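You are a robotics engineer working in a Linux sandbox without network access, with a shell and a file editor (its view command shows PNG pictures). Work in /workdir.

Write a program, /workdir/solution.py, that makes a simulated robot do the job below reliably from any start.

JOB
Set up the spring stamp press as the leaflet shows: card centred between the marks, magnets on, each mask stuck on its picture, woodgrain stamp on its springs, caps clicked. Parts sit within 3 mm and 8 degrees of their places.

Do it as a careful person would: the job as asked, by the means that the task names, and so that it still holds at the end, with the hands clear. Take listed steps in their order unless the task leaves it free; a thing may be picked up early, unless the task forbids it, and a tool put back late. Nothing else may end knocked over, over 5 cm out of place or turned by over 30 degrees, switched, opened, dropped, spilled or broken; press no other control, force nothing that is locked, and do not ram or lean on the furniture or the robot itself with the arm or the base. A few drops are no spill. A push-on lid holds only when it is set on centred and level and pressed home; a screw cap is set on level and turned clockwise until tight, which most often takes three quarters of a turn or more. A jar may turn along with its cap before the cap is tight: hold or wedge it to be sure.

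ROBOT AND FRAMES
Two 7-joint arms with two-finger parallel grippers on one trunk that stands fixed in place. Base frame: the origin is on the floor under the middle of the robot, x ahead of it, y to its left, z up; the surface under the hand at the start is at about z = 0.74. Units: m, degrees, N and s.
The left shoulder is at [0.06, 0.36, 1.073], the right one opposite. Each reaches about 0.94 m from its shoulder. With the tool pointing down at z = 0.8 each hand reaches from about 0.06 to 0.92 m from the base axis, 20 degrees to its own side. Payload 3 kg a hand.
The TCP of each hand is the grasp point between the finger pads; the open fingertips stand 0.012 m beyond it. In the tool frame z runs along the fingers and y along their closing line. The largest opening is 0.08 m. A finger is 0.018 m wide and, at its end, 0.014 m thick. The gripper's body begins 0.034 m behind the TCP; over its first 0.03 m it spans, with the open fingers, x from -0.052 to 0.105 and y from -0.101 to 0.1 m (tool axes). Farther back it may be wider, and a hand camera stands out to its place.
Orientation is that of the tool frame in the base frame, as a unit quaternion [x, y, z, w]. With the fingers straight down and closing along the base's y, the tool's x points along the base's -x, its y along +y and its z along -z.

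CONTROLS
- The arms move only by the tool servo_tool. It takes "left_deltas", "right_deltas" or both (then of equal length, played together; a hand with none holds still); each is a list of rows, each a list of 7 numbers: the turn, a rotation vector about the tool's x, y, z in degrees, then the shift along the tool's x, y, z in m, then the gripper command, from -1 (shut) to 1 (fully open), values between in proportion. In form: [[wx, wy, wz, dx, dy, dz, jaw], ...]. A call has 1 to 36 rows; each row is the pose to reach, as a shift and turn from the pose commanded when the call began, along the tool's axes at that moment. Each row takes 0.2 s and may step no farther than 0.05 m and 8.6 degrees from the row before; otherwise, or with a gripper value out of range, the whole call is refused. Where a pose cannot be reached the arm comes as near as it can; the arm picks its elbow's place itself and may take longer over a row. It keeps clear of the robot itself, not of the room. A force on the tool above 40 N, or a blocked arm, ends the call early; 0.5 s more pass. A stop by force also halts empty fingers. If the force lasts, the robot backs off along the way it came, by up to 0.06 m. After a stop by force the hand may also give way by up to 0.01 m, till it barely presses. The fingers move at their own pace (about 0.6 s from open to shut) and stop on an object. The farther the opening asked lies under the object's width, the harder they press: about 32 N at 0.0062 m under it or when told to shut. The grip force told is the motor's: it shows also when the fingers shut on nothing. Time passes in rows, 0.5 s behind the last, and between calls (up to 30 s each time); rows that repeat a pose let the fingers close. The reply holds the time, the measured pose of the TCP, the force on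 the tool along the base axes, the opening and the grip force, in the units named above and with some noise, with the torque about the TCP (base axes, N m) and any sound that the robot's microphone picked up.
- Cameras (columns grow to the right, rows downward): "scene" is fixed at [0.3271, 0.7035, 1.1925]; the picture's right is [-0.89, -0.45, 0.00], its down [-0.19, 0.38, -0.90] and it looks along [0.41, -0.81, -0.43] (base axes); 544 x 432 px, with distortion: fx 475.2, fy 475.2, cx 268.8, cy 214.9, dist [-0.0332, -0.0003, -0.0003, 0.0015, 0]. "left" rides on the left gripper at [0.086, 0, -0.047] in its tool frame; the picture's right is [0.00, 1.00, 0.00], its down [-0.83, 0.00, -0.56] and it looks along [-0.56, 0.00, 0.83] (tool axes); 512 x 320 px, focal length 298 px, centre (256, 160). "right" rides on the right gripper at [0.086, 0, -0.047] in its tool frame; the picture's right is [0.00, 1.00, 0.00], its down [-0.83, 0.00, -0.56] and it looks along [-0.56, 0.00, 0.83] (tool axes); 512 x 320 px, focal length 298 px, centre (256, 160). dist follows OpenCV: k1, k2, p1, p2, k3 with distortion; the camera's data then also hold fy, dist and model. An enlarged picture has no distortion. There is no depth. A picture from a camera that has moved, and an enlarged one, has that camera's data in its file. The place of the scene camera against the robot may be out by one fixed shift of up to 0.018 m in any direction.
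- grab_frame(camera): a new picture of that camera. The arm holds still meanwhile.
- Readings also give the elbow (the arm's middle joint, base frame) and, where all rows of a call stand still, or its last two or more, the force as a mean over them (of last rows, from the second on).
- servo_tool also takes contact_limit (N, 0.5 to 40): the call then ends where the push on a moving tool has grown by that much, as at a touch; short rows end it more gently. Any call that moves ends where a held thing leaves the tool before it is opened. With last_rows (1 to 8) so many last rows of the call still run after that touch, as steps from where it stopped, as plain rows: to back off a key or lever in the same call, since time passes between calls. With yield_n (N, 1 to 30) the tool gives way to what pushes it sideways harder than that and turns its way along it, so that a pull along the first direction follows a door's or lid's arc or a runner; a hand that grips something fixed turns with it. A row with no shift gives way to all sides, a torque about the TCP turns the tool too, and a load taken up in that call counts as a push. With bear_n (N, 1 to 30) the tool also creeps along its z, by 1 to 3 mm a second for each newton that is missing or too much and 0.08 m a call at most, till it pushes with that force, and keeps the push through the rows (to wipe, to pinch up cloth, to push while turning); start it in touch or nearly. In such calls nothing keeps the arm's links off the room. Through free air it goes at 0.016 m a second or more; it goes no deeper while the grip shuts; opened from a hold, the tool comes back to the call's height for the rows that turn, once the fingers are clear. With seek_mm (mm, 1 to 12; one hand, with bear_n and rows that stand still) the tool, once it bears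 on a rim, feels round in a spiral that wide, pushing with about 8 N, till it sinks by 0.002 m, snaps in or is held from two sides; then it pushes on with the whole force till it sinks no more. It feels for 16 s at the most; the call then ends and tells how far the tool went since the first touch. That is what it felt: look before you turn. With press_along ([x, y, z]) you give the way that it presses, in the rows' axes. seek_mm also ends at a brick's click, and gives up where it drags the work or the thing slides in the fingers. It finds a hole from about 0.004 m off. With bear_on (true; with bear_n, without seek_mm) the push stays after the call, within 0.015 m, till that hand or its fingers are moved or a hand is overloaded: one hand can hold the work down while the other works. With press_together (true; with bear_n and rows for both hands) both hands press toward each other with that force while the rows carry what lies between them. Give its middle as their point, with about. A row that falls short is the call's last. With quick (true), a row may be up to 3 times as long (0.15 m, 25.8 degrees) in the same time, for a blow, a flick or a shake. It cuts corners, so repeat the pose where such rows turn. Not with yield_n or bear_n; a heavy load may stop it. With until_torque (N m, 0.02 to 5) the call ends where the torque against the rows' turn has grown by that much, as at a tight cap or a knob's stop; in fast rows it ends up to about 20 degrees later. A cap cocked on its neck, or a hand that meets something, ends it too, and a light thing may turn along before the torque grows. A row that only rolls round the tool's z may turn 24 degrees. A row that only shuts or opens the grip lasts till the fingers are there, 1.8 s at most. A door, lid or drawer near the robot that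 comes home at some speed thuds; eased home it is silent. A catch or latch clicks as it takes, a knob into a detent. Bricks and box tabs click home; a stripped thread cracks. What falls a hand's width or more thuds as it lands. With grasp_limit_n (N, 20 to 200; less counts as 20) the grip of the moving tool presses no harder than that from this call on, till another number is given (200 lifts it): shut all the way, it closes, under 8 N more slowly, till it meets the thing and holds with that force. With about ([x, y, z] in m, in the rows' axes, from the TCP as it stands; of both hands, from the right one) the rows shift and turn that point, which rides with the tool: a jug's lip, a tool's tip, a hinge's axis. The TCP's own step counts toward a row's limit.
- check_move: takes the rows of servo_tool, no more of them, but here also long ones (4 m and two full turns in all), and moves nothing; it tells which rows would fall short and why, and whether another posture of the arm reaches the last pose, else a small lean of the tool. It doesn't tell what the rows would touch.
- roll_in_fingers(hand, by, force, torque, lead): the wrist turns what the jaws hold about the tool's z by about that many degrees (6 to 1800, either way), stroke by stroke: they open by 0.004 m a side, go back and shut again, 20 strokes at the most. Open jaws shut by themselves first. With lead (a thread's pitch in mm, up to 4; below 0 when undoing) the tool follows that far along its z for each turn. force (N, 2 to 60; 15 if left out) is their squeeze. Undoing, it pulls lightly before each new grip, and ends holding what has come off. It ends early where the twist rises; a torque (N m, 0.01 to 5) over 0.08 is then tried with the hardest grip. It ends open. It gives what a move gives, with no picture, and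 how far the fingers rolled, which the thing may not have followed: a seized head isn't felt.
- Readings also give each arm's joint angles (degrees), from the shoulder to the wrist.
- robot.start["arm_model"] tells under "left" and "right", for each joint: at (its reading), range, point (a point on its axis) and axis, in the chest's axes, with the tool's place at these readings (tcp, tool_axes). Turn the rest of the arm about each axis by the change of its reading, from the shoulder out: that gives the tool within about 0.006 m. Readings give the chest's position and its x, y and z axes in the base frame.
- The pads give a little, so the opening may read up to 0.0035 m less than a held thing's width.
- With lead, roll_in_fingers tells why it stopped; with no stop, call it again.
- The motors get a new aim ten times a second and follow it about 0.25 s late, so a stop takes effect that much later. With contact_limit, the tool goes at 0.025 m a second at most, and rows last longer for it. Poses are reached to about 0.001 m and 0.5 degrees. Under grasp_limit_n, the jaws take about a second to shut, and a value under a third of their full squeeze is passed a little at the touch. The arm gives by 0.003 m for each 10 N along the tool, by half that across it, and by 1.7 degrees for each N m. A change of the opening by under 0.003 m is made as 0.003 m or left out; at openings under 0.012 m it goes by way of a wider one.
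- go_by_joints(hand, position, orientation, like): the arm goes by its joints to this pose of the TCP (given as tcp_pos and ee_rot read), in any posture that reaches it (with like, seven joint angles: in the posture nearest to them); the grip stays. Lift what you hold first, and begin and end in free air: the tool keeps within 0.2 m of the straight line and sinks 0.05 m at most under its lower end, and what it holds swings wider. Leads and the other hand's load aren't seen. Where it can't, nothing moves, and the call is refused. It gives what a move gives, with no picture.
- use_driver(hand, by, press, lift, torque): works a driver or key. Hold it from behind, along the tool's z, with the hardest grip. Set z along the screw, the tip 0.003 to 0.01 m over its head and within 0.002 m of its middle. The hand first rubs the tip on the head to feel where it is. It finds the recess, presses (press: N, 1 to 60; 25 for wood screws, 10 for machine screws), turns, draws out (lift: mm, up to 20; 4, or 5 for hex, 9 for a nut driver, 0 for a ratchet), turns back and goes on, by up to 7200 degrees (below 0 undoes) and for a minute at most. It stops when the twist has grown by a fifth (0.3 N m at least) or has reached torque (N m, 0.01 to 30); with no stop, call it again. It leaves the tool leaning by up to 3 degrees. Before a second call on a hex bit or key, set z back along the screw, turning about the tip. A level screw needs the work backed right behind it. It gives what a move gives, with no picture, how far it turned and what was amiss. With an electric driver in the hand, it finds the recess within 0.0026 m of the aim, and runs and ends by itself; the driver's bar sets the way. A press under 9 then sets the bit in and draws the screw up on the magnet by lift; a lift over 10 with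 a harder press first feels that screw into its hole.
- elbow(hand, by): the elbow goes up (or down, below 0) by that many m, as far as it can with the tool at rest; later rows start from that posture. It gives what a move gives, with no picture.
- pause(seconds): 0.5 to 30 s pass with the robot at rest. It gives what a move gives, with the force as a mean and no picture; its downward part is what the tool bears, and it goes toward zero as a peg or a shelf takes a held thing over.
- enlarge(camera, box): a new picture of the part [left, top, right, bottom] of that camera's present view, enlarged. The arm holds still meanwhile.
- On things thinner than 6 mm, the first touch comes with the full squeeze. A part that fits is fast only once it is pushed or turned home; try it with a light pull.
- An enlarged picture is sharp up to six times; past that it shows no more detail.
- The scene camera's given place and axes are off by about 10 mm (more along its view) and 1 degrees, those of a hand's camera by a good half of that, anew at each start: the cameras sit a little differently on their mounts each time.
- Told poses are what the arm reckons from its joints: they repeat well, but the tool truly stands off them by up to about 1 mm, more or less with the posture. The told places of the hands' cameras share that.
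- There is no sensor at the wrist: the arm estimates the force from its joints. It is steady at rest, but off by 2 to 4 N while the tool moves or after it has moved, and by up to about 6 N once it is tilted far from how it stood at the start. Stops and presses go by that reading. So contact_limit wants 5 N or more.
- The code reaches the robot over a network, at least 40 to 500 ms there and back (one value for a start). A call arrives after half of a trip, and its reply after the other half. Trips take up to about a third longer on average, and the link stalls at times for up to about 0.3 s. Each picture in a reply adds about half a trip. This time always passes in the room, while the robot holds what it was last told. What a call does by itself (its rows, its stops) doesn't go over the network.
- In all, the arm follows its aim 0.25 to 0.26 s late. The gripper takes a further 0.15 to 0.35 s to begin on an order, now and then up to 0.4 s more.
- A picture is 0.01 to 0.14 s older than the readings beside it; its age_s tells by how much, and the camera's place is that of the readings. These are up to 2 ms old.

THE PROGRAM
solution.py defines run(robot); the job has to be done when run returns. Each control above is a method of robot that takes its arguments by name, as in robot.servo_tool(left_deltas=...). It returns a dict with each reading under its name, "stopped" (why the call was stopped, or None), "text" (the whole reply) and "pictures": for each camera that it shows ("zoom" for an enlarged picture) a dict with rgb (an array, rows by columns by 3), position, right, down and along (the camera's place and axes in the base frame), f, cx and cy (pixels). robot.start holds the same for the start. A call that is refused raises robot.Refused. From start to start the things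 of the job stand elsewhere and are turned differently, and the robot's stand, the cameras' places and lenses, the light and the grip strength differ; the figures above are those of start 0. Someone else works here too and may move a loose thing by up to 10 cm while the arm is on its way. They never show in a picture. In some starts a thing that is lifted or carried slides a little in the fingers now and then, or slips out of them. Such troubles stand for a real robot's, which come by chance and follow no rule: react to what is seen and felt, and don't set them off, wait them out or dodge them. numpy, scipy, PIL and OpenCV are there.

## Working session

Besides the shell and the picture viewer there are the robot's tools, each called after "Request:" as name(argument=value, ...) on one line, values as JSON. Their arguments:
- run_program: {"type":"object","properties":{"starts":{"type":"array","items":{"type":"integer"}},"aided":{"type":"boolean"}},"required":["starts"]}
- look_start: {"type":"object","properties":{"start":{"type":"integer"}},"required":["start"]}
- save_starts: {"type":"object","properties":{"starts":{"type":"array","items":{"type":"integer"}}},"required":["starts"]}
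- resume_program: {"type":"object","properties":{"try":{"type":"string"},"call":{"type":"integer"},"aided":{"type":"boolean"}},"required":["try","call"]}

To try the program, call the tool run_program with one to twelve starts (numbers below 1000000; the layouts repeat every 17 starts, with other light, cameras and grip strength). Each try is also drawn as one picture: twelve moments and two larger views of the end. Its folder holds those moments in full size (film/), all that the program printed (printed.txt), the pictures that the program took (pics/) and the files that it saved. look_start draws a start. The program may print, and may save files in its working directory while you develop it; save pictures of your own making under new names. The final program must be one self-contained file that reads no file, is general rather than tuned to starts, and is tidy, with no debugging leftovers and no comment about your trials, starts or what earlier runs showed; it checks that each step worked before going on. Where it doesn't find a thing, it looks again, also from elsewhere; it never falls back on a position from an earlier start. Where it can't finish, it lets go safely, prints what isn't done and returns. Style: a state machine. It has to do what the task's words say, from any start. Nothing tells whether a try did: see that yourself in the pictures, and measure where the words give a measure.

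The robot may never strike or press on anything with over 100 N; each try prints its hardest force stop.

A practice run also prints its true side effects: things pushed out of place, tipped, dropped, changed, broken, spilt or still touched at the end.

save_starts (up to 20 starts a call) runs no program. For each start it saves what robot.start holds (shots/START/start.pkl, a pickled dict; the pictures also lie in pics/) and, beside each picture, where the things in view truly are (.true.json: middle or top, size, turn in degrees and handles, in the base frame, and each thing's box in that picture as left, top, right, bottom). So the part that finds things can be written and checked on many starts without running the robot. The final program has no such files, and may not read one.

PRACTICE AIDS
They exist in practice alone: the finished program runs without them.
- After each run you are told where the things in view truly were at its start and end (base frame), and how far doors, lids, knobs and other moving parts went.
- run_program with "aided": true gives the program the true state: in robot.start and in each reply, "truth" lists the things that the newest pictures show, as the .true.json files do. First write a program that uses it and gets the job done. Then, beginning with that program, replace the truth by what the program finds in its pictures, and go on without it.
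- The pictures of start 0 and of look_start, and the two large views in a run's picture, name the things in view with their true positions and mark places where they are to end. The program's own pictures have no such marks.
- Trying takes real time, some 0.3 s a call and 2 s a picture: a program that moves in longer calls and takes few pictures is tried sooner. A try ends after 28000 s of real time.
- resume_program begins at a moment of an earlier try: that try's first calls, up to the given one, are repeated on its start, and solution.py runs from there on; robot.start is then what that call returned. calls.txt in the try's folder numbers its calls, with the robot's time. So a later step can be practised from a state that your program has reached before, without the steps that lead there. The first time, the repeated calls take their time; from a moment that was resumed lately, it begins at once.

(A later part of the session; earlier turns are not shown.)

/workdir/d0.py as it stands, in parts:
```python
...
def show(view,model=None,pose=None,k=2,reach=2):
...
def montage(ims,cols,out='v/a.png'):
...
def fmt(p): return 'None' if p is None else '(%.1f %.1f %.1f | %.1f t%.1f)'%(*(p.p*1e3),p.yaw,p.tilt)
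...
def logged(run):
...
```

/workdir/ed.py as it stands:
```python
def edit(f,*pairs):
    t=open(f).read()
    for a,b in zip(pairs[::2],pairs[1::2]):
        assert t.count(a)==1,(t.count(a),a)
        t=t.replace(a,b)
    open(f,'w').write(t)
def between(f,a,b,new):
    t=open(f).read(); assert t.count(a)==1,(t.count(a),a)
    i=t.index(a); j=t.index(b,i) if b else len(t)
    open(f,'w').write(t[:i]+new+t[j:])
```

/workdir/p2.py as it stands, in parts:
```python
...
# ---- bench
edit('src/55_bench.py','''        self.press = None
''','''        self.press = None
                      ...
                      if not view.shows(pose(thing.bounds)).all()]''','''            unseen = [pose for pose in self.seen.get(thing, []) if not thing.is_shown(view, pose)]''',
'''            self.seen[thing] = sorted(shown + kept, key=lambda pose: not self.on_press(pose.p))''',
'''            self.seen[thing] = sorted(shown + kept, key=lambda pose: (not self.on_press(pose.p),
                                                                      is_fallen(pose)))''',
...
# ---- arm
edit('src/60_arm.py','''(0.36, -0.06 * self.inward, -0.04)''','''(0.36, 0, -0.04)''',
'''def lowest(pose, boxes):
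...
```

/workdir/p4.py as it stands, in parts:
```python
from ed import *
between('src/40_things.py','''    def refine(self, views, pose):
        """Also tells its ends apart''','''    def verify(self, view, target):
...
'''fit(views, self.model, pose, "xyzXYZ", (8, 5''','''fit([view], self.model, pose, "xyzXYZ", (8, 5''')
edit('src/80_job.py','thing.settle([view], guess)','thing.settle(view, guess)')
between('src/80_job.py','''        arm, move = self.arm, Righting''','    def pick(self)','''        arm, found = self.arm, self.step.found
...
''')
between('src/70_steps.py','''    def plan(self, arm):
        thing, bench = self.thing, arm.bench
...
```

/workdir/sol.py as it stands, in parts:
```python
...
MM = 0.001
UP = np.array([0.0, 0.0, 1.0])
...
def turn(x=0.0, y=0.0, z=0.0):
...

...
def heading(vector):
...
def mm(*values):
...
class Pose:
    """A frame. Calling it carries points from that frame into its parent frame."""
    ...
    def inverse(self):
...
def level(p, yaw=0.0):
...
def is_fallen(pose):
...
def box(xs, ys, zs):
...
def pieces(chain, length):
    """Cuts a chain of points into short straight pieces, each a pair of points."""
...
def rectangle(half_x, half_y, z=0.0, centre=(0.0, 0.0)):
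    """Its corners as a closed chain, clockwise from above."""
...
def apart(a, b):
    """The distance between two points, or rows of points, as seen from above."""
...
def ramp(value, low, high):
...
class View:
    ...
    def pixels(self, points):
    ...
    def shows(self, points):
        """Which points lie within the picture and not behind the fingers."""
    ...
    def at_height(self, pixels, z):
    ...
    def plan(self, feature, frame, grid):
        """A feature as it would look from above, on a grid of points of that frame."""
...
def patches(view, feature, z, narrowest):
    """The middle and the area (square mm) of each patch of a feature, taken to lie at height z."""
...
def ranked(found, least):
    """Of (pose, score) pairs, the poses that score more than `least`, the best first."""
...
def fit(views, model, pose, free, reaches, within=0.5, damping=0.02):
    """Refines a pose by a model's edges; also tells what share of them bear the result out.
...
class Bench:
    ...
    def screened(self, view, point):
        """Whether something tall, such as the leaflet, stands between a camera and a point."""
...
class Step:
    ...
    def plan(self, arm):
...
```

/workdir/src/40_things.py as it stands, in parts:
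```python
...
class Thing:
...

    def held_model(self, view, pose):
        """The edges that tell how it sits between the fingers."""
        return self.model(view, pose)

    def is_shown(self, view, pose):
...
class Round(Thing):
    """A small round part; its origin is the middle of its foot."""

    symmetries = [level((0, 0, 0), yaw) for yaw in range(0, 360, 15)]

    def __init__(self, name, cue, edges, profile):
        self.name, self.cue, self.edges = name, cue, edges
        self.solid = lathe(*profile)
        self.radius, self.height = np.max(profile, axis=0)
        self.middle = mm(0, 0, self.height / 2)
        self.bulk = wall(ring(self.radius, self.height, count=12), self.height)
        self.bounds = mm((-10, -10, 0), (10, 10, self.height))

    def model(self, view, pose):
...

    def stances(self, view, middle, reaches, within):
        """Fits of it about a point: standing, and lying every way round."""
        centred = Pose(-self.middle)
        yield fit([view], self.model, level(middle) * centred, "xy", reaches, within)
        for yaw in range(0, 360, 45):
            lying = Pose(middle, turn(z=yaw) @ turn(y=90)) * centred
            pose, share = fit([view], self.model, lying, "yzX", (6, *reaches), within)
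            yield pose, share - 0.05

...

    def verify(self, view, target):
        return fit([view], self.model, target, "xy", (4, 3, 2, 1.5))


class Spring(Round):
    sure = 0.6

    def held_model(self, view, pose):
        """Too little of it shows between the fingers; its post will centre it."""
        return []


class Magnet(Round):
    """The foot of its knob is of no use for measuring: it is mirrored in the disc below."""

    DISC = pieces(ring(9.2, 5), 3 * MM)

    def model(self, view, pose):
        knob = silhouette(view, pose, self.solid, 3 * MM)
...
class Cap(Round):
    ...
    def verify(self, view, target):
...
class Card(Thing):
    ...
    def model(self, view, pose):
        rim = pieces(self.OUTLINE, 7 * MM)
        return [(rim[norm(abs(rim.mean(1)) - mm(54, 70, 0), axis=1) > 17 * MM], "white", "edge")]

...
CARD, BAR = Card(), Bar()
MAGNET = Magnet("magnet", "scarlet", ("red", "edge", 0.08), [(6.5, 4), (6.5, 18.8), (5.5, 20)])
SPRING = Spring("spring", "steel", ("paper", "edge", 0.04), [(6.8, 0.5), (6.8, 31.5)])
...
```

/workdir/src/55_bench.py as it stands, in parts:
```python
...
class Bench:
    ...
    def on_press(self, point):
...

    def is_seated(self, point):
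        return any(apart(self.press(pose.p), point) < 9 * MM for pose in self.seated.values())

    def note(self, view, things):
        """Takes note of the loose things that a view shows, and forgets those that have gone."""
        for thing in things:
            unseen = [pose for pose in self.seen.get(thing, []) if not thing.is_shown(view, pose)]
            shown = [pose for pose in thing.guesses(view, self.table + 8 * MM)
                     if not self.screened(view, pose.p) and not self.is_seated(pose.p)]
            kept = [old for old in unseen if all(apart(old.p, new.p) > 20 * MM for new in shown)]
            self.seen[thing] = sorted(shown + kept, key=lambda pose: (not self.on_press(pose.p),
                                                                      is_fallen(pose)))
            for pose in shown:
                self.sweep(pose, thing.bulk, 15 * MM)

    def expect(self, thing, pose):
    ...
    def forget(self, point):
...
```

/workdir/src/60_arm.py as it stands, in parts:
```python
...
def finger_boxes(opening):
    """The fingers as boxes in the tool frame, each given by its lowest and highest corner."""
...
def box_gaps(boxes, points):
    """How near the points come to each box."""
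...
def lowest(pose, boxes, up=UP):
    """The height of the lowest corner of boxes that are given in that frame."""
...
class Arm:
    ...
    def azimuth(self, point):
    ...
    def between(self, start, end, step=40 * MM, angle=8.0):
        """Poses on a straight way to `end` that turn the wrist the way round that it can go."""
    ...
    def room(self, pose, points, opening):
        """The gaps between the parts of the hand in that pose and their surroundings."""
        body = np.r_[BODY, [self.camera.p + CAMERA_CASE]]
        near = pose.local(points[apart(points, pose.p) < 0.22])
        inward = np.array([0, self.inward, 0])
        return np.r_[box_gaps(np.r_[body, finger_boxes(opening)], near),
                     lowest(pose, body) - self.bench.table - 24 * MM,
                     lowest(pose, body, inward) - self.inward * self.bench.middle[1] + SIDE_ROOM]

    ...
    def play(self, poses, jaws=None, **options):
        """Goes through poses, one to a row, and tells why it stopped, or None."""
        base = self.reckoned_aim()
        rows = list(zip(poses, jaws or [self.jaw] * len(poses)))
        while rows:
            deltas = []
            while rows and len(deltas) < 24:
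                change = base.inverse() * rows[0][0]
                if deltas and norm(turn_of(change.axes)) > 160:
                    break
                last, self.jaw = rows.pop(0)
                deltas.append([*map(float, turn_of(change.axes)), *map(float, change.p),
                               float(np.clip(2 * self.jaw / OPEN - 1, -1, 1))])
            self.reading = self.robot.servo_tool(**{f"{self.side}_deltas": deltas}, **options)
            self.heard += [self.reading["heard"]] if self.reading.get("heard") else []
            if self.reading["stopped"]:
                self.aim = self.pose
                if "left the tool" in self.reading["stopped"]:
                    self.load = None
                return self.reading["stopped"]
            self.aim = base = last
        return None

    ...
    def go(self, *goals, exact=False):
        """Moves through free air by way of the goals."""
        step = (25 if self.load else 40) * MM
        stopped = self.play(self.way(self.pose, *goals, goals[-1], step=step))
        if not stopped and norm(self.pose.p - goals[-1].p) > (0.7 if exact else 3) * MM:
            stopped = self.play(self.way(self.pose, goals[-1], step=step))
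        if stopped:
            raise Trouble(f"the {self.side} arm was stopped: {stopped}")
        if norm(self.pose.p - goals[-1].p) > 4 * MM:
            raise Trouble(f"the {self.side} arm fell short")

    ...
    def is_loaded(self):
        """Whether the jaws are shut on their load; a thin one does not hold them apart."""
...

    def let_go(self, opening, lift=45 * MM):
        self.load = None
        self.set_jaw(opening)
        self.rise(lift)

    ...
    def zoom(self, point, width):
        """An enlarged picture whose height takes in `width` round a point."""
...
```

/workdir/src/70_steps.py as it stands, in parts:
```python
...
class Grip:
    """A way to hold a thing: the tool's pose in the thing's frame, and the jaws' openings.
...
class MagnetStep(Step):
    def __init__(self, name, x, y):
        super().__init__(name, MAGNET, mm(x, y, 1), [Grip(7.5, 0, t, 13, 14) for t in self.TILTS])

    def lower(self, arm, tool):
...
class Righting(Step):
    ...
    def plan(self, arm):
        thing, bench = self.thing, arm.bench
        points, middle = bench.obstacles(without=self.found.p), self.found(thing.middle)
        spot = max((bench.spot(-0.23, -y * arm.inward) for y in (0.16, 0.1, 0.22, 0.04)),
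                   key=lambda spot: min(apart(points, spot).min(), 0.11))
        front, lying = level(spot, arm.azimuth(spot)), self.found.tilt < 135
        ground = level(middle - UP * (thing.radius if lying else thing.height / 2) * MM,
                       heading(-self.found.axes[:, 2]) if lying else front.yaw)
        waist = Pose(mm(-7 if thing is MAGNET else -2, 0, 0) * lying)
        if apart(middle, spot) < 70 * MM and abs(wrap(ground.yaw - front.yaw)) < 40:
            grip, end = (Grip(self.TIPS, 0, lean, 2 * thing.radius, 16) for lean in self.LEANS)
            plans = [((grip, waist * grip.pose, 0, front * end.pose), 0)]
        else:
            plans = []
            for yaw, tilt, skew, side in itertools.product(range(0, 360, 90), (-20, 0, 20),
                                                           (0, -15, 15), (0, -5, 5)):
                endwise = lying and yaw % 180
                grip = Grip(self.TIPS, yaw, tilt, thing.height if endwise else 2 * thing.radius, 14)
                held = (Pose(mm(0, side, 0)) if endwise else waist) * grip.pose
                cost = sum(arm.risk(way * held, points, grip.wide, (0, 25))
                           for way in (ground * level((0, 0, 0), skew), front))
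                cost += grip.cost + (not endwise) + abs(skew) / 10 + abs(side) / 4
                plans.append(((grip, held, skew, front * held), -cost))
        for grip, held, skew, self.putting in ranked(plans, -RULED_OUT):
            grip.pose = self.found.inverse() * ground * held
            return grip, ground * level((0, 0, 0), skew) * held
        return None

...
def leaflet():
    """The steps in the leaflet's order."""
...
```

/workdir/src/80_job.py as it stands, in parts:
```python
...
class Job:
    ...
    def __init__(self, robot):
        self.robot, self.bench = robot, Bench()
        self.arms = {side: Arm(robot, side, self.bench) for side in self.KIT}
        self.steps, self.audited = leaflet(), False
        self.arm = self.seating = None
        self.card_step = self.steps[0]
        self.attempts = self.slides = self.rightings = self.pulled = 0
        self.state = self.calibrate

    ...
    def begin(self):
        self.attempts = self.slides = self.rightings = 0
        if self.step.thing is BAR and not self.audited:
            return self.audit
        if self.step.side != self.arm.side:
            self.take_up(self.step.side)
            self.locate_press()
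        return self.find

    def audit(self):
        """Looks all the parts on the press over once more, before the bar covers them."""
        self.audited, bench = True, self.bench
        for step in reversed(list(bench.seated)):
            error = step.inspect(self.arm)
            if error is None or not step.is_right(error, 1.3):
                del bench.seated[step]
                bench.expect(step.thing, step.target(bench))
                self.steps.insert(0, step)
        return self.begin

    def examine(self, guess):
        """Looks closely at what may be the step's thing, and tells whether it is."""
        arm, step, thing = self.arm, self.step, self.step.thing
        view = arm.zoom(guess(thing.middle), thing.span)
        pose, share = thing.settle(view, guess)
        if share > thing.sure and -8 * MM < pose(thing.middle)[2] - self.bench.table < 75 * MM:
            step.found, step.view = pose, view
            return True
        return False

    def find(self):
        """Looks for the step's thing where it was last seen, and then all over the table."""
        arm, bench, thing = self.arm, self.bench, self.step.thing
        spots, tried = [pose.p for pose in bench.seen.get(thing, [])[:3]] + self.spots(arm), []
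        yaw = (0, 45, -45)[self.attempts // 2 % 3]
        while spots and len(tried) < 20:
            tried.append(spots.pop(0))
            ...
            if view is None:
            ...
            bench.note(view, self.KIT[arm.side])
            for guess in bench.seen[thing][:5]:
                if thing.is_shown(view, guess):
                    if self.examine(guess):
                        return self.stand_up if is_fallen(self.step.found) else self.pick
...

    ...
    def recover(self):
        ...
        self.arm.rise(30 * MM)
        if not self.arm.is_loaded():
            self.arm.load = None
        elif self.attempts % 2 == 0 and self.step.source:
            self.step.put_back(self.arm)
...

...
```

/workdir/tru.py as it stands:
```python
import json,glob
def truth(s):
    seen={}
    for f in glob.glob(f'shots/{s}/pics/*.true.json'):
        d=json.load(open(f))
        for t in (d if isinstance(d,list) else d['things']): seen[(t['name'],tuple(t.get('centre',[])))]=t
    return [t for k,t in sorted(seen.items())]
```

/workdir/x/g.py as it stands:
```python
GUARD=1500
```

```bash
cd /workdir && cat > p1.py <<'E'
from ed import *
f='src/40_things.py'
between(f,'    def stances(self','    def verify(self, view, target):\n        return fit([view], self.model, target, "xy", (4','''    def is_lying(self, pose):
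        return 45 < pose.tilt < 135

    def ground(self, pose):
        """The height of what it rests on in that pose."""
        return pose(self.middle)[2] - (self.radius * MM if self.is_lying(pose) else self.middle[2])

    def stances(self, view, guess, reaches, within):
        """Fits of it where a view shows a guess: standing, and lying every way round."""
        pixel, ground = view.pixels(guess(self.middle)), self.ground(guess)
        centred = Pose(-self.middle)
        standing = level(view.at_height(pixel, ground + self.middle[2])) * centred
        yield fit([view], self.model, standing, "xy", reaches, within)
        middle = view.at_height(pixel, ground + self.radius * MM)
        for yaw in range(0, 360, 45):
            lying = Pose(middle, turn(z=yaw) @ turn(y=90)) * centred
            pose, share = fit([view], self.model, lying, "yzX", (6, *reaches), within)
            yield pose, share - 0.05

    def guesses(self, view, ground):
        found = []
        for point, area in patches(view, self.cue, ground + self.middle[2], 0.9 * self.radius):
            if 0.4 < area / (2 * self.radius * self.height) < 1.8:
                fits = self.stances(view, level(point - self.middle), (5, 3, 2), 1)
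                standing = next(fits)
                found.append(standing if standing[1] > 0.6 else max(standing, *fits, key=score))
        return ranked(found, self.likely)

    def settle(self, view, guess):
        best = sorted(self.stances(view, guess, (5, 3), 0.7), key=score)[-3:]
        return max((self.refine([view], pose) for pose, _ in best),
                   key=lambda result: result[1] - 0.1 * is_fallen(result[0]))

    def refine(self, views, pose):
        """The height of a lying part can be told only from two sides."""
        free = "xyz" if not self.is_lying(pose) else "xyzX" if len(views) > 1 else "yzX"
        return fit(views, self.model, pose, free, (3, 2, 1.5))

''')
edit(f,'''    symmetries = [level((0, 0, 0), yaw) for yaw in range(0, 360, 15)]

    def __init__(self, name, cue''','''    likely = 0.6            # the share of its edges that make a guess
    symmetries = [level((0, 0, 0), yaw) for yaw in range(0, 360, 15)]

    def __init__(self, name, cue''',
'''class Spring(Round):
    sure = 0.6
''','''class Spring(Round):
    likely, sure = 0.35, 0.6
''',
'''        rim = pieces(self.OUTLINE, 7 * MM)
''','''        """Being so bright, it looks a little larger than it is."""
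        rim = pieces(rectangle(54.35, 70.35), 7 * MM)
''')
f='src/55_bench.py'
edit(f,'''    def is_seated(self, point):
        return any(apart(self.press(pose.p), point) < 9 * MM for pose in self.seated.values())
''','''    def is_seated(self, thing, point):
        """Whether something of that kind is already in its place there."""
        return any(type(step.thing) is type(thing) and apart(self.press(pose.p), point) < 14 * MM
                   for step, pose in self.seated.items())
''','not self.is_seated(pose.p)]','not self.is_seated(thing, pose.p)]',
'''            self.seen[thing] = sorted(shown + kept, key=lambda pose: (not self.on_press(pose.p),
                                                                      is_fallen(pose)))
''','''            self.seen[thing] = sorted(shown + kept, key=lambda pose: not self.on_press(pose.p))
''')
f='src/60_arm.py'
edit(f,'''                if "left the tool" in self.reading["stopped"]:
                    self.load = None
''','''                if "left the tool" in self.reading["stopped"]:
                    self.lose_load()
''','''        if norm(self.pose.p - goals[-1].p) > 4 * MM:
''','''        if norm(self.pose.p - goals[-1].p) > (4 if exact else 60) * MM:
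''','''    def let_go(self, opening''','''    def lose_load(self):
        """Takes note that the load must have fallen to the table below."""
        if self.load:
            thing, held = self.load
            self.bench.expect(thing, level((*self.pose(held.p)[:2], self.bench.table)))
        self.load = None

    def let_go(self, opening''')
f='src/70_steps.py'
edit(f,'''        super().__init__(name, MAGNET, mm(x, y, 1), [Grip(7.5, 0, t, 13, 14) for t in self.TILTS])
''','''        super().__init__(name, MAGNET, mm(x, y, 0), [Grip(7.5, 0, t, 13, 14) for t in self.TILTS])

    def target(self, bench):
        return bench.press * bench.card * self.place
''','''        spot = max((bench.spot(-0.23, -y * arm.inward) for y in (0.16, 0.1, 0.22, 0.04)),
                   key=lambda spot: min(apart(points, spot).min(), 0.11))
        front, lying = level(spot, arm.azimuth(spot)), self.found.tilt < 135
        ground = level(middle - UP * (thing.radius if lying else thing.height / 2) * MM,
''','''        others = points[apart(points, middle) > 40 * MM]
        spot = max((bench.spot(-0.23, -y * arm.inward) for y in (0.16, 0.1, 0.22, 0.04)),
                   key=lambda spot: min(apart(others, spot).min(), 0.11))
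        front, lying = level(spot, arm.azimuth(spot)), thing.is_lying(self.found)
        ground = level((*middle[:2], thing.ground(self.found)),
''','itertools.product(range(0, 360, 90), (-20, 0, 20),','itertools.product(range(0, 360, 90), range(-30, 31, 15),')
f='src/80_job.py'
edit(f,'''        self.steps, self.audited = leaflet(), False
''','''        self.steps, self.audits = leaflet(), 3
''','if self.step.thing is BAR and not self.audited:','if self.step.thing is BAR and self.audits:',
'''        self.audited, bench = True, self.bench
''','''        bench = self.bench
''','''                self.steps.insert(0, step)
        return self.begin
''','''                self.steps.insert(0, step)
        self.audits = 0 if self.step.thing is BAR else self.audits - 1
        return self.begin
''','''        arm, step, thing = self.arm, self.step, self.step.thing
        view = arm.zoom(guess(thing.middle), thing.span)
        pose, share = thing.settle(view, guess)
        if share > thing.sure and -8 * MM < pose(thing.middle)[2] - self.bench.table < 75 * MM:
            step.found, step.view = pose, view
            return True
        return False
''','''        bench, step, thing = self.bench, self.step, self.step.thing
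        view = self.arm.zoom(guess(thing.middle), thing.span)
        pose, share = thing.settle(view, guess)
        if share < thing.sure or bench.is_seated(thing, pose.p):
            return False
        if not -8 * MM < pose(thing.middle)[2] - bench.table < 75 * MM:
            return False
        step.found, step.view = pose, view
        bench.forget(guess.p)
        bench.expect(thing, pose)
        return True
''','''        if not self.arm.is_loaded():
            self.arm.load = None
''','''        if not self.arm.is_loaded():
            self.arm.lose_load()
''')
E
python3 p1.py && ./build && cat t25.py t26.py | head -80; ls t2*.py; grep -n "lowest(pose, body) - self" src/60_arm.py
```

```text
from d0 import *
V=logged('039_start9'); c=np.array([.750,-.207,.749])
for v in V:
    if v.tag.endswith('near cap') and v.shows(c[None])[0] and v.scale(c)>1200:
        t=time.time(); g=[p for p in CAP.guesses(v,.748) if apart(p.p,c)<.03]; t=time.time()-t
        r=CAP.settle([v],g[0] if g else level(c-CAP.middle)); print(v.tag[:8],int(v.scale(c)),len(g),'%.2f'%t,r[0](CAP.middle),r[0].axes[:,2].round(2),'%.2f'%r[1])
for s in (0,5,9):
    V=logged('039_start%d'%s)
    for v in V:
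        if v.tag.startswith('carry') and 'magnet' in v.tag:
            class A: pose=v.tool; load=(MAGNET,v.load)
            print(s,fmt(v.load.inverse()*Step.in_hand(None,A,v)),end=' ')
    print()
    for T in (MAGNET,SPRING,CAP):
        for v in [v for v in V if v.tag.startswith('find') and v.tag.endswith(T.name)][:4]:
            t=time.time(); g=T.guesses(v,.748); t=time.time()-t
            if v.f>400 and g: p,sh=T.settle([v],g[0]); print('  ',T.name,'tilt %.0f %.2f'%(p.tilt,sh),end=';')
            elif v.f<400: print('  ',T.name,[round(p.tilt) for p in g],'%.1fs'%t,end=';')
    print()
from d0 import *
import fake
f=fake.Fake('039_start9'); J=Job(f); a=J.arm=J.arms['right']; b=J.bench; b.clutter=pickle.load(open('runs/039_start9/data.pkl','rb'))['clutter']; b.put_press(level((.676,-.113,.756),-88)); b.middle=np.array([.716,-.116,.756])
for T in (CAP,SPRING,MAGNET):
  for p,yaw,t in (((.75,-.207,.749),-10,90),((.486,-.276,.749),190,90),((.486,-.276,.749),10,90),((.486,-.276,.749),10,180),((.8,-.3,.749),70,180)):
    s=Step(T.name,T,mm(0,0,0)); s.found=Pose(p,turn(z=yaw)@turn(y=t))*Pose(-T.middle); m=Righting(s); r=m.plan(a)
    if r: e=m.putting*r[0].pose.inverse(); print(T.name,t,'w',r[0].width,'tool',r[1].p,r[1].axes[:,2].round(2),'end',e(T.middle),e.axes[:,2].round(2))
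    else: print(T.name,None)
t2.py
t20.py
t21.py
t22.py
t23.py
t24.py
t25.py
t26.py
t27.py
t28.py
t29.py
117:                     lowest(pose, body) - self.bench.table - 24 * MM,
```

```bash
cd /workdir && cat > p1.py <<'E'
from ed import *
f='src/40_things.py'
edit(f,'''    likely = 0.6            # the share of its edges that make a guess
''','','    likely, sure = 0.35, 0.6','    sure = 0.6',
'''    def held_model(self, view, pose):
        """The edges that tell how it sits between the fingers."""
''','''    def hunches(self, view, ground):
        """Poses that are worth a closer look when none of the guesses is borne out."""
        return []

    def held_model(self, view, pose):
        """The edges that tell how it sits between the fingers."""
''')
between(f,'''    def guesses(self, view, ground):
        found = []
''','    def settle','''    def hunches(self, view, ground):
        """Where a view shows patches of its colour and about its size, the likeliest first."""
        full = 2 * self.radius * self.height
        found = patches(view, self.cue, ground + self.middle[2], 0.9 * self.radius)
        return ranked([(level(point - self.middle), -abs(np.log(area / full / 0.85)))
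                       for point, area in found], -0.75)

    def guesses(self, view, ground):
        found = []
        for hunch in self.hunches(view, ground):
            fits = self.stances(view, hunch, (5, 3, 2), 1)
            standing = next(fits)
            found.append(standing if standing[1] > 0.6 else max(fits, key=score))
        return ranked(found, 0.6)

''')
f='src/80_job.py'
edit(f,'''            for guess in bench.seen[thing][:5]:
                if thing.is_shown(view, guess):
''','''            hunches = [pose for pose in thing.hunches(view, bench.table + 4 * MM)
                       if not bench.screened(view, pose.p) and not bench.is_seated(thing, pose.p)]
            for guess in bench.seen[thing][:5] + hunches[:3]:
                if thing.is_shown(view, guess):
''')
f='src/60_arm.py'
edit(f,'''        return np.r_[box_gaps(np.r_[body, finger_boxes(opening)], near),
                     lowest(pose, body) - self.bench.table - 24 * MM,
''','''        return np.r_[box_gaps(np.r_[body, finger_boxes(opening)], near),
                     lowest(pose, body) - self.bench.table - 24 * MM,
''')
E
python3 p1.py && ./build && cat > t31.py <<'E'
from d0 import *
# springs: hunches in wide views vs truth; settle on zooms
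def T(v,n): return [(np.array(t['centre']),t.get('tilt',0)) for t in v.truth or [] if n in t['name']]
for run in ['041_start2','041_start3','041_start5','041_start8']:
    V=logged(run); print(run)
    n=0
    for v in V:
        if v.tag.startswith('find') and 'spring' in v.tag and v.f<400 and n<7:
            n+=1; o=''
            for h in SPRING.hunches(v,.744)[:5]:
                c=h(SPRING.middle); ts=T(v,'coil'); d,t=min([(apart(c,p),t) for p,t in ts] or [(1,0)])
                o+=' %s%s'%('T%d/%.0f'%(t,d*1e3) if d<.02 else 'F(%.0f %.0f)'%tuple(c[:2]*1e3),'')
            print('  ',o,'| lying:',[(p*1e3).round().tolist()[:2] for p,t in T(v,'coil') if t>45 and v.shows(p[None])[0]])
    o=''
    for v in V:
        if v.f>400 and v.tag.startswith('check:') and 'spring' in v.tag:
            y=100 if 'far' in v.tag else -100; tg=v.press*level(mm(0,y,-4)); p,sh=SPRING.verify(v,tg); p2,s2=SPRING.settle(v,tg)
            there=any(apart(c,tg.p)<.005 for c,t in T(v,'coil')); o+=' %d:%.2f/%.2f'%(there,sh,s2)
    print('  checks',o)
E
python3 t31.py
```

```text
041_start2
    T0/5 F(953 -118) T0/5 F(923 -132) | lying: []
    F(735 -24) F(902 -150) F(813 14) F(783 209) F(789 289) | lying: []
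    T0/3 T90/16 F(893 -182) F(921 -161) | lying: []
    T90/12 F(1113 174) F(954 -126) F(1147 -169) | lying: [[870.0, -204.0]]
    T0/1 F(847 -208) | lying: []
    F(938 88) T0/5 F(999 130) F(964 -152) F(1027 36) | lying: []
    T90/10 F(926 -169) | lying: [[870.0, -204.0]]
  checks  0:0.25/0.25 1:0.80/0.90 0:0.30/0.33 0:0.30/0.33 0:0.28/0.75
041_start3
    T0/4 T0/5 | lying: []
    F(764 30) F(596 -24) F(908 146) F(930 4) F(911 -15) | lying: []
    T90/8 T0/3 | lying: []
    | lying: []
    F(802 -181) | lying: []
    T90/9 | lying: [[826.0, -178.0]]
    | lying: []
  checks  0:0.20/0.35 1:0.82/0.80 0:0.38/0.70 0:0.42/0.45 1:0.57/0.72 1:0.55/0.72
041_start5
  checks 
041_start8
    T0/5 T0/4 | lying: []
    F(903 235) T90/10 F(999 201) F(820 27) F(901 -62) | lying: [[850.0, -67.0]]
    T90/16 T0/2 F(969 -179) | lying: [[850.0, -67.0]]
    T90/16 F(911 -56) F(956 170) F(924 -85) F(1142 263) | lying: [[850.0, -67.0]]
    T0/5 T90/12 F(974 -305) | lying: [[850.0, -67.0]]
    T90/14 | lying: [[850.0, -67.0]]
    T90/10 F(1131 -202) F(1105 -108) F(955 -23) F(949 -59) | lying: [[850.0, -67.0]]
  checks  0:0.17/0.15 0:0.00/0.23 1:0.82/0.80 0:0.28/0.28 1:0.80/0.82 1:0.78/0.85 1:0.82/0.78
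```

```bash
cd /workdir && cat > t32.py <<'E'
from d0 import *
def T(v,n): return [(np.array(t['centre']),t.get('tilt',0)) for t in v.truth or [] if n in t['name']]
ims=[]
for run in ['041_start2','041_start3']:
    V=logged(run)
    for v in V:
        if v.f>400 and v.tag.startswith('check:') and 'spring' in v.tag:
            y=100 if 'far' in v.tag else -100; tg=v.press*level(mm(0,y,-4)); p,sh=SPRING.verify(v,tg); p2,s2=SPRING.settle(v,tg)
            ims.append(cv2.resize(show(v,[(SPRING.model,p2)],k=1),None,fx=.75,fy=.75,interpolation=cv2.INTER_AREA)); print('%.2f %.2f'%(sh,s2),fmt(tg.inverse()*p),fmt(tg.inverse()*p2))
montage(ims,4)
E
python3 t32.py
```

```text
0.25 0.25 (1.7 4.0 0.0 | 0.0 t0.0) (4.7 -1.3 6.3 | 91.8 t0.0)
0.80 0.90 (-0.1 1.4 0.0 | -0.0 t0.0) (-0.8 2.9 -2.0 | 91.8 t0.0)
0.30 0.33 (-1.2 6.6 0.0 | 0.0 t0.0) (1.3 3.4 9.5 | 91.8 t0.0)
0.30 0.33 (-1.2 6.6 0.0 | -0.0 t0.0) (1.9 2.9 11.4 | 91.8 t0.0)
0.28 0.75 (-1.6 6.7 0.0 | 0.0 t0.0) (-28.6 38.6 -98.6 | 91.8 t0.0)
0.20 0.35 (-1.2 7.1 0.0 | 0.0 t0.0) (-7.3 15.2 -9.5 | 95.9 t0.0)
0.82 0.80 (-0.6 -0.1 0.0 | 0.0 t0.0) (-0.8 0.2 -0.8 | 95.8 t0.0)
0.38 0.70 (-2.4 5.5 0.0 | -0.0 t0.0) (-29.3 28.3 -84.5 | 95.8 t0.0)
0.42 0.45 (-1.6 5.5 0.0 | -0.0 t0.0) (-3.3 6.9 -5.5 | 95.8 t0.0)
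0.57 0.72 (-1.8 1.3 0.0 | -0.0 t0.0) (1.1 -1.2 13.3 | 95.8 t0.0)
0.55 0.72 (1.1 2.2 0.0 | -0.0 t0.0) (3.0 0.5 8.5 | 95.8 t0.0)
```

View /workdir/v/a.png

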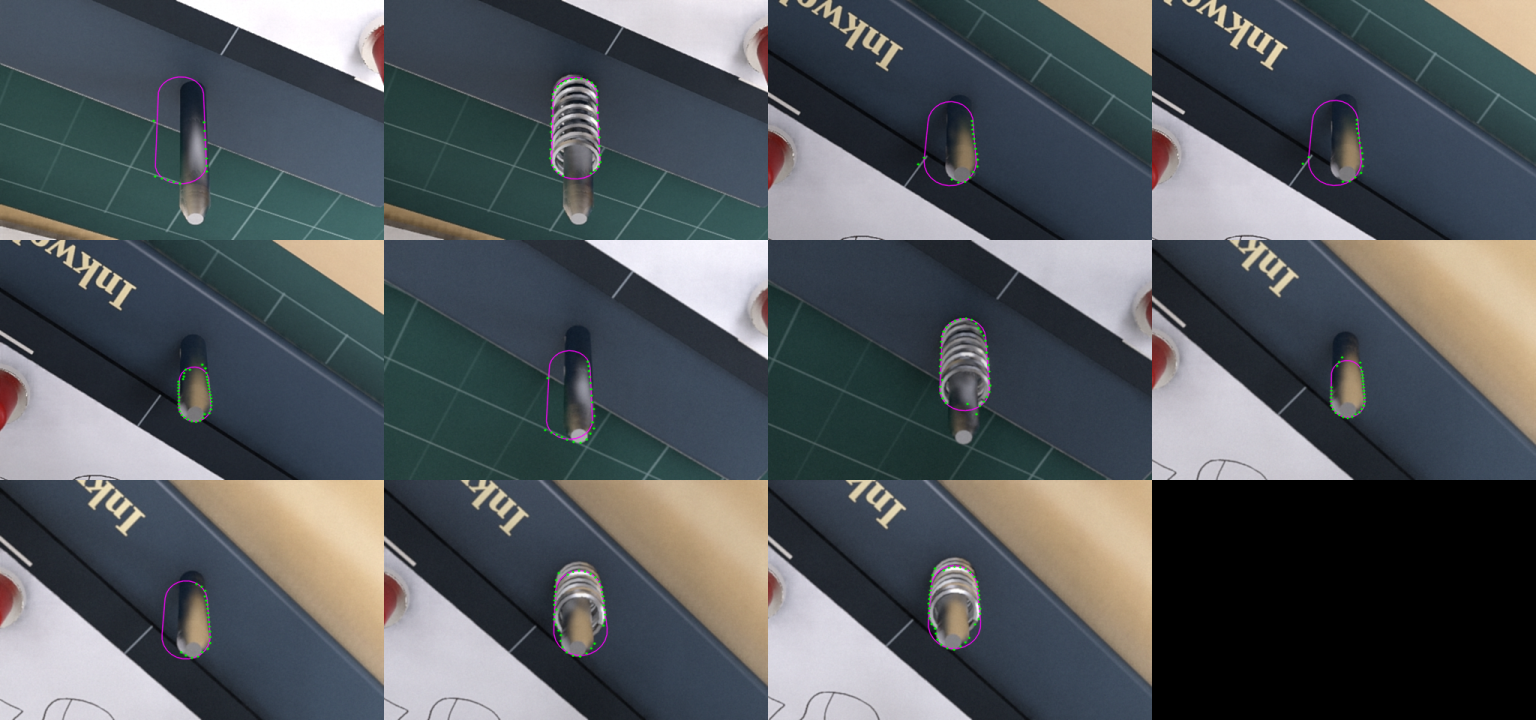

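```bash
cd /workdir && cat > t32.py <<'E'
from d0 import *
def T(v,n): return [(np.array(t['centre']),t.get('tilt',0)) for t in v.truth or [] if n in t['name']]
for run in ['041_start2','041_start3','041_start8','039_start0','039_start9','039_start5']:
    V=logged(run)
    for v in V:
        if v.f>400 and (v.tag.startswith('check:') and 'spring' in v.tag or v.tag.startswith('audit')):
          for y in (100,-100):
            tg=v.press*level(mm(0,y,-4))
            if norm(v.pixels(tg(SPRING.middle))-v.size/2)>60: continue
            there=any(apart(c,tg.p)<.005 for c,t in T(v,'coil'))
            facing=level(tg.p,heading(v.pose.p-tg.p))
            o=[]
            for side in (-1,1):
                for z0 in (2,17):
                    g=mm(*[[(0,side*r,z) for z in np.arange(z0,z0+13,.5)] for r in (4.8,5.3,5.8,6.3)])
                    o+=[(v.plan('steel',facing,g).mean(),v.plan('white',facing,g).std())]
            print(run,int(there),y,np.round(o,2).T.ravel())
E
python3 t32.py
```

```text
041_start2 0 100 [0.01 0.12 0.   0.13 0.01 0.05 0.01 0.07]
041_start2 1 100 [0.87 0.9  0.83 0.81 0.2  0.18 0.15 0.16]
041_start2 0 -100 [0.01 0.   0.04 0.02 0.01 0.01 0.01 0.01]
041_start2 0 -100 [0.   0.   0.03 0.03 0.01 0.01 0.01 0.01]
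041_start2 0 -100 [0.   0.   0.03 0.03 0.01 0.   0.01 0.01]
041_start3 0 100 [0.02 0.01 0.02 0.19 0.01 0.01 0.01 0.04]
041_start3 1 100 [0.79 0.76 0.88 0.85 0.13 0.13 0.11 0.15]
041_start3 0 -100 [0.01 0.01 0.07 0.03 0.   0.01 0.01 0.01]
041_start3 0 -100 [0.01 0.01 0.1  0.07 0.01 0.01 0.01 0.01]
041_start3 1 -100 [0.38 0.6  0.76 0.84 0.06 0.16 0.11 0.12]
041_start3 1 -100 [0.31 0.26 0.71 0.27 0.09 0.08 0.11 0.05]
041_start8 0 100 [0.   0.13 0.   0.13 0.01 0.05 0.01 0.06]
041_start8 0 100 [0.   0.12 0.01 0.14 0.01 0.05 0.01 0.06]
041_start8 1 100 [0.74 0.69 0.87 0.86 0.1  0.14 0.14 0.13]
041_start8 0 -100 [0.   0.   0.02 0.   0.   0.   0.01 0.01]
041_start8 1 -100 [0.77 0.46 0.87 0.81 0.1  0.07 0.11 0.12]
041_start8 1 -100 [0.56 0.62 0.83 0.76 0.11 0.11 0.08 0.1 ]
041_start8 1 -100 [0.53 0.58 0.79 0.76 0.11 0.12 0.09 0.12]
041_start8 0 100 [0.   0.12 0.14 0.16 0.   0.05 0.01 0.06]
041_start8 1 100 [0.78 0.66 0.89 0.79 0.14 0.12 0.12 0.11]
039_start0 1 100 [0.74 0.72 0.89 0.79 0.2  0.2  0.19 0.18]
039_start0 1 -100 [0.77 0.79 0.9  0.92 0.1  0.14 0.14 0.14]
039_start9 1 100 [0.89 0.82 0.9  0.8  0.23 0.21 0.16 0.21]
039_start9 1 -100 [0.68 0.8  0.92 0.91 0.15 0.19 0.15 0.16]
039_start5 1 100 [0.58 0.65 0.82 0.8  0.17 0.2  0.17 0.14]
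039_start5 1 -100 [0.64 0.87 0.91 0.89 0.07 0.2  0.18 0.17]
```

```bash
cd /workdir && cat > p1.py <<'E'
from ed import *
f='src/40_things.py'
edit(f,'''        """Too little of it shows between the fingers; its post will centre it."""
        return []
''','''        """Too little of it shows between the fingers; its post will centre it."""
        return []

    def verify(self, view, target):
        """Its coils must show to both sides of the post, in the lower half and in the upper."""
        facing = level(target.p, heading(view.pose.p - target.p))
        flanks = [box([0], side * np.linspace(4.8, 6.3, 4), np.arange(foot, foot + 13, 0.5))
                  for side in (-1, 1) for foot in (2, 17)]
        return target, ramp(view.plan(self.cue, facing, np.array(flanks)).mean(1).min(), 0, 0.3)
''')
E
python3 p1.py && ./build && cat > t32.py <<'E'
from d0 import *
for v in logged('041_start3'):
    if v.f>400 and v.tag.startswith('check:') and 'spring' in v.tag: print('%.2f'%SPRING.verify(v,v.press*level(mm(0,100 if 'far' in v.tag else -100,-4)))[1],end=' ')
E
python3 t32.py; python3 t26.py | cut -c1-120; cat fake.py | head -50
```

```text
0.03 1.00 0.03 0.02 1.00 0.87 cap 90 w 0.018000000000000002 tool [ 0.7504 -0.212   0.755 ] [-0.  0. -1.] end [ 0.486 -0.336  0.749] [-1.   -0.06  0.  
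cap 90 w 0.018000000000000002 tool [ 0.4809 -0.2769  0.7579] [ 0.52  0.09 -0.85] end [ 0.4827 -0.3362  0.7508] [-0.19 -0
cap 90 w 0.018000000000000002 tool [ 0.486 -0.276  0.755] [-0.  0. -1.] end [ 0.486 -0.336  0.749] [-1.   -0.06  0.  ]
cap 180 w 0.018000000000000002 tool [ 0.4828 -0.2762  0.7579] [ 0.53  0.03 -0.85] end [ 0.4823 -0.3362  0.7528] [-0.98 -
cap 180 w 0.018000000000000002 tool [ 0.8   -0.3    0.755] [ 0.  0. -1.] end [ 0.486 -0.336  0.749] [ 0.  0. -1.]
spring 90 w 0.0315 tool [ 0.7504 -0.212   0.7572] [-0.  0. -1.] end [ 0.486  -0.336   0.7468] [-1.   -0.06  0.  ]
spring 90 w 0.0136 tool [ 0.4809 -0.2769  0.7601] [ 0.52  0.09 -0.85] end [ 0.4805 -0.3363  0.7504] [-0.19 -0.01  0.98]
spring 90 w 0.0315 tool [ 0.486  -0.276   0.7572] [-0.  0. -1.] end [ 0.486  -0.336   0.7468] [-1.   -0.06  0.  ]
spring 180 w 0.0136 tool [ 0.4828 -0.2762  0.7511] [ 0.53  0.03 -0.85] end [ 0.4889 -0.3358  0.7541] [-0.98 -0.06 -0.19]
spring 180 w 0.0136 tool [ 0.8    -0.3     0.7482] [ 0.  0. -1.] end [ 0.486  -0.336   0.7558] [ 0.  0. -1.]
magnet 90 w 0.02 tool [ 0.7504 -0.212   0.7575] [-0.  0. -1.] end [ 0.486  -0.336   0.7465] [-1.   -0.06  0.  ]
magnet 90 w 0.013000000000000001 tool [ 0.476  -0.2778  0.7604] [ 0.52  0.09 -0.85] end [ 0.4812 -0.3363  0.7454] [-0.19
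magnet 90 w 0.02 tool [ 0.486  -0.276   0.7575] [-0.  0. -1.] end [ 0.486  -0.336   0.7465] [-1.   -0.06  0.  ]
magnet 180 w 0.013000000000000001 tool [ 0.4828 -0.2762  0.7569] [ 0.53  0.03 -0.85] end [ 0.4833 -0.3362  0.753 ] [-0.9
magnet 180 w 0.013000000000000001 tool [ 0.8   -0.3    0.754] [ 0.  0. -1.] end [ 0.486 -0.336  0.75 ] [ 0.  0. -1.]
# offline smoke test: kinematic robot that hands back the nearest logged picture. usage: python3 fake.py 039_start9 [module]
import sys,pickle,numpy as np,importlib,time,os
from scipy.spatial.transform import Rotation as R
class Fake:
    class Refused(Exception): pass
    def __init__(s,run):
        s.log=[e for e in pickle.load(open('/workdir/runs/%s/data.pkl'%run,'rb'))['log'] if 'tool' in e]; s.start=pickle.load(open('/workdir/shots/%s/start.pkl'%(int(run.split('start')[1])%17),'rb')); s.r={k:v for k,v in s.start.items() if k!='pictures'}; s.i=0; s.n=0
    def out(s,**k): s.n+=1; s.r['clock']+=.5; return dict(s.r,stopped=None,**k)
    def servo_tool(s,**k):
        h='left' if 'left_deltas' in k else 'right'; rows=np.array(k[h+'_deltas']); d=rows[-1]; q=R.from_quat(s.r[h+'_ee_rot'])
        z=np.vstack([np.zeros(7),rows]); assert np.linalg.norm(np.diff(z[:,3:6],axis=0),axis=1).max()<.05 and max(np.degrees((R.from_rotvec(a[:3],degrees=True).inv()*R.from_rotvec(b[:3],degrees=True)).magnitude()) for a,b in zip(z,z[1:]))<8.6
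        s.r[h+'_tcp_pos']=list(s.r[h+'_tcp_pos']+q.apply(d[3:6])); s.r[h+'_ee_rot']=list((q*R.from_rotvec(d[:3],degrees=True)).as_quat()); s.r['clock']+=.2*len(rows)
        s.r[h+'_opening']=(d[6]+1)*.04 if d[6]>-1 or not s.width() else s.width()-.0005; return s.out()
    width=staticmethod(lambda:0)
    def pause(s,**k): return s.out()
    def pic(s,h,zoom):
        q=R.from_quat(s.r[h+'_ee_rot']); c=[(np.linalg.norm(e['tool'][0]-s.r[h+'_tcp_pos'])+.1*(q.inv()*R.from_matrix(e['tool'][1])).magnitude()+.0004*abs(i-s.i)+.03*(zoom and e['pic']['f']<320),i) for i,e in enumerate(s.log) if e['side']==h and (zoom or e['pic']['f']<320)]
        s.i=min(c)[1]; return s.log[s.i]['pic']
    def grab_frame(s,camera): return s.out(pictures={camera:s.pic(camera,0)})
    def enlarge(s,camera,box): return s.out(pictures={'zoom':s.pic(camera,1)})
if __name__=='__main__':
    import sol; f=Fake(sys.argv[1]); J=sol.Job(f); f.width=lambda:J.arm.width if J.arm and J.arm.load else 0
    old=sol.Arm.feel
    def feel(a,*g,**k): old(a,*g,**k); return .008 if a.platen is None else .001
    sol.Arm.feel=feel; seq=[]; J.ATTEMPTS=3
    while J.steps:
        J.state=J.calibrate if J.arm is None else J.begin
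        while J.state and J.state.__name__!='finish':
            seq.append(J.state.__name__[:5])
            try: J.state=J.state()
            except sol.Trouble as t: seq.append('!'+str(t)[-22:]); J.state=J.recover
        if J.steps: seq.append('SKIP '+J.steps.pop(0).name); J.bench.card=J.bench.card or sol.level((0,0,.001)); J.arm.load=None
    J.finish(); print(' '.join(seq).replace('find pick carry seat check check begin','OK')[:int(os.environ.get('N',1500))])
```

```bash
cd /workdir && timeout 400 python3 fake.py 039_start9 2>&1 | tail -12 | cut -c1-200
```

```text
calib !the press do not agree recov calib !the press do not agree recov calib !the press do not agree recov SKIP card begin find pick carry seat check centr check check begin OK !ss is not where it wa
```

```bash
cd /workdir && echo "GUARD=2400" > x/g.py && ./build x/dev.py x/log.py x/g.py
```

```text
(no output)
```

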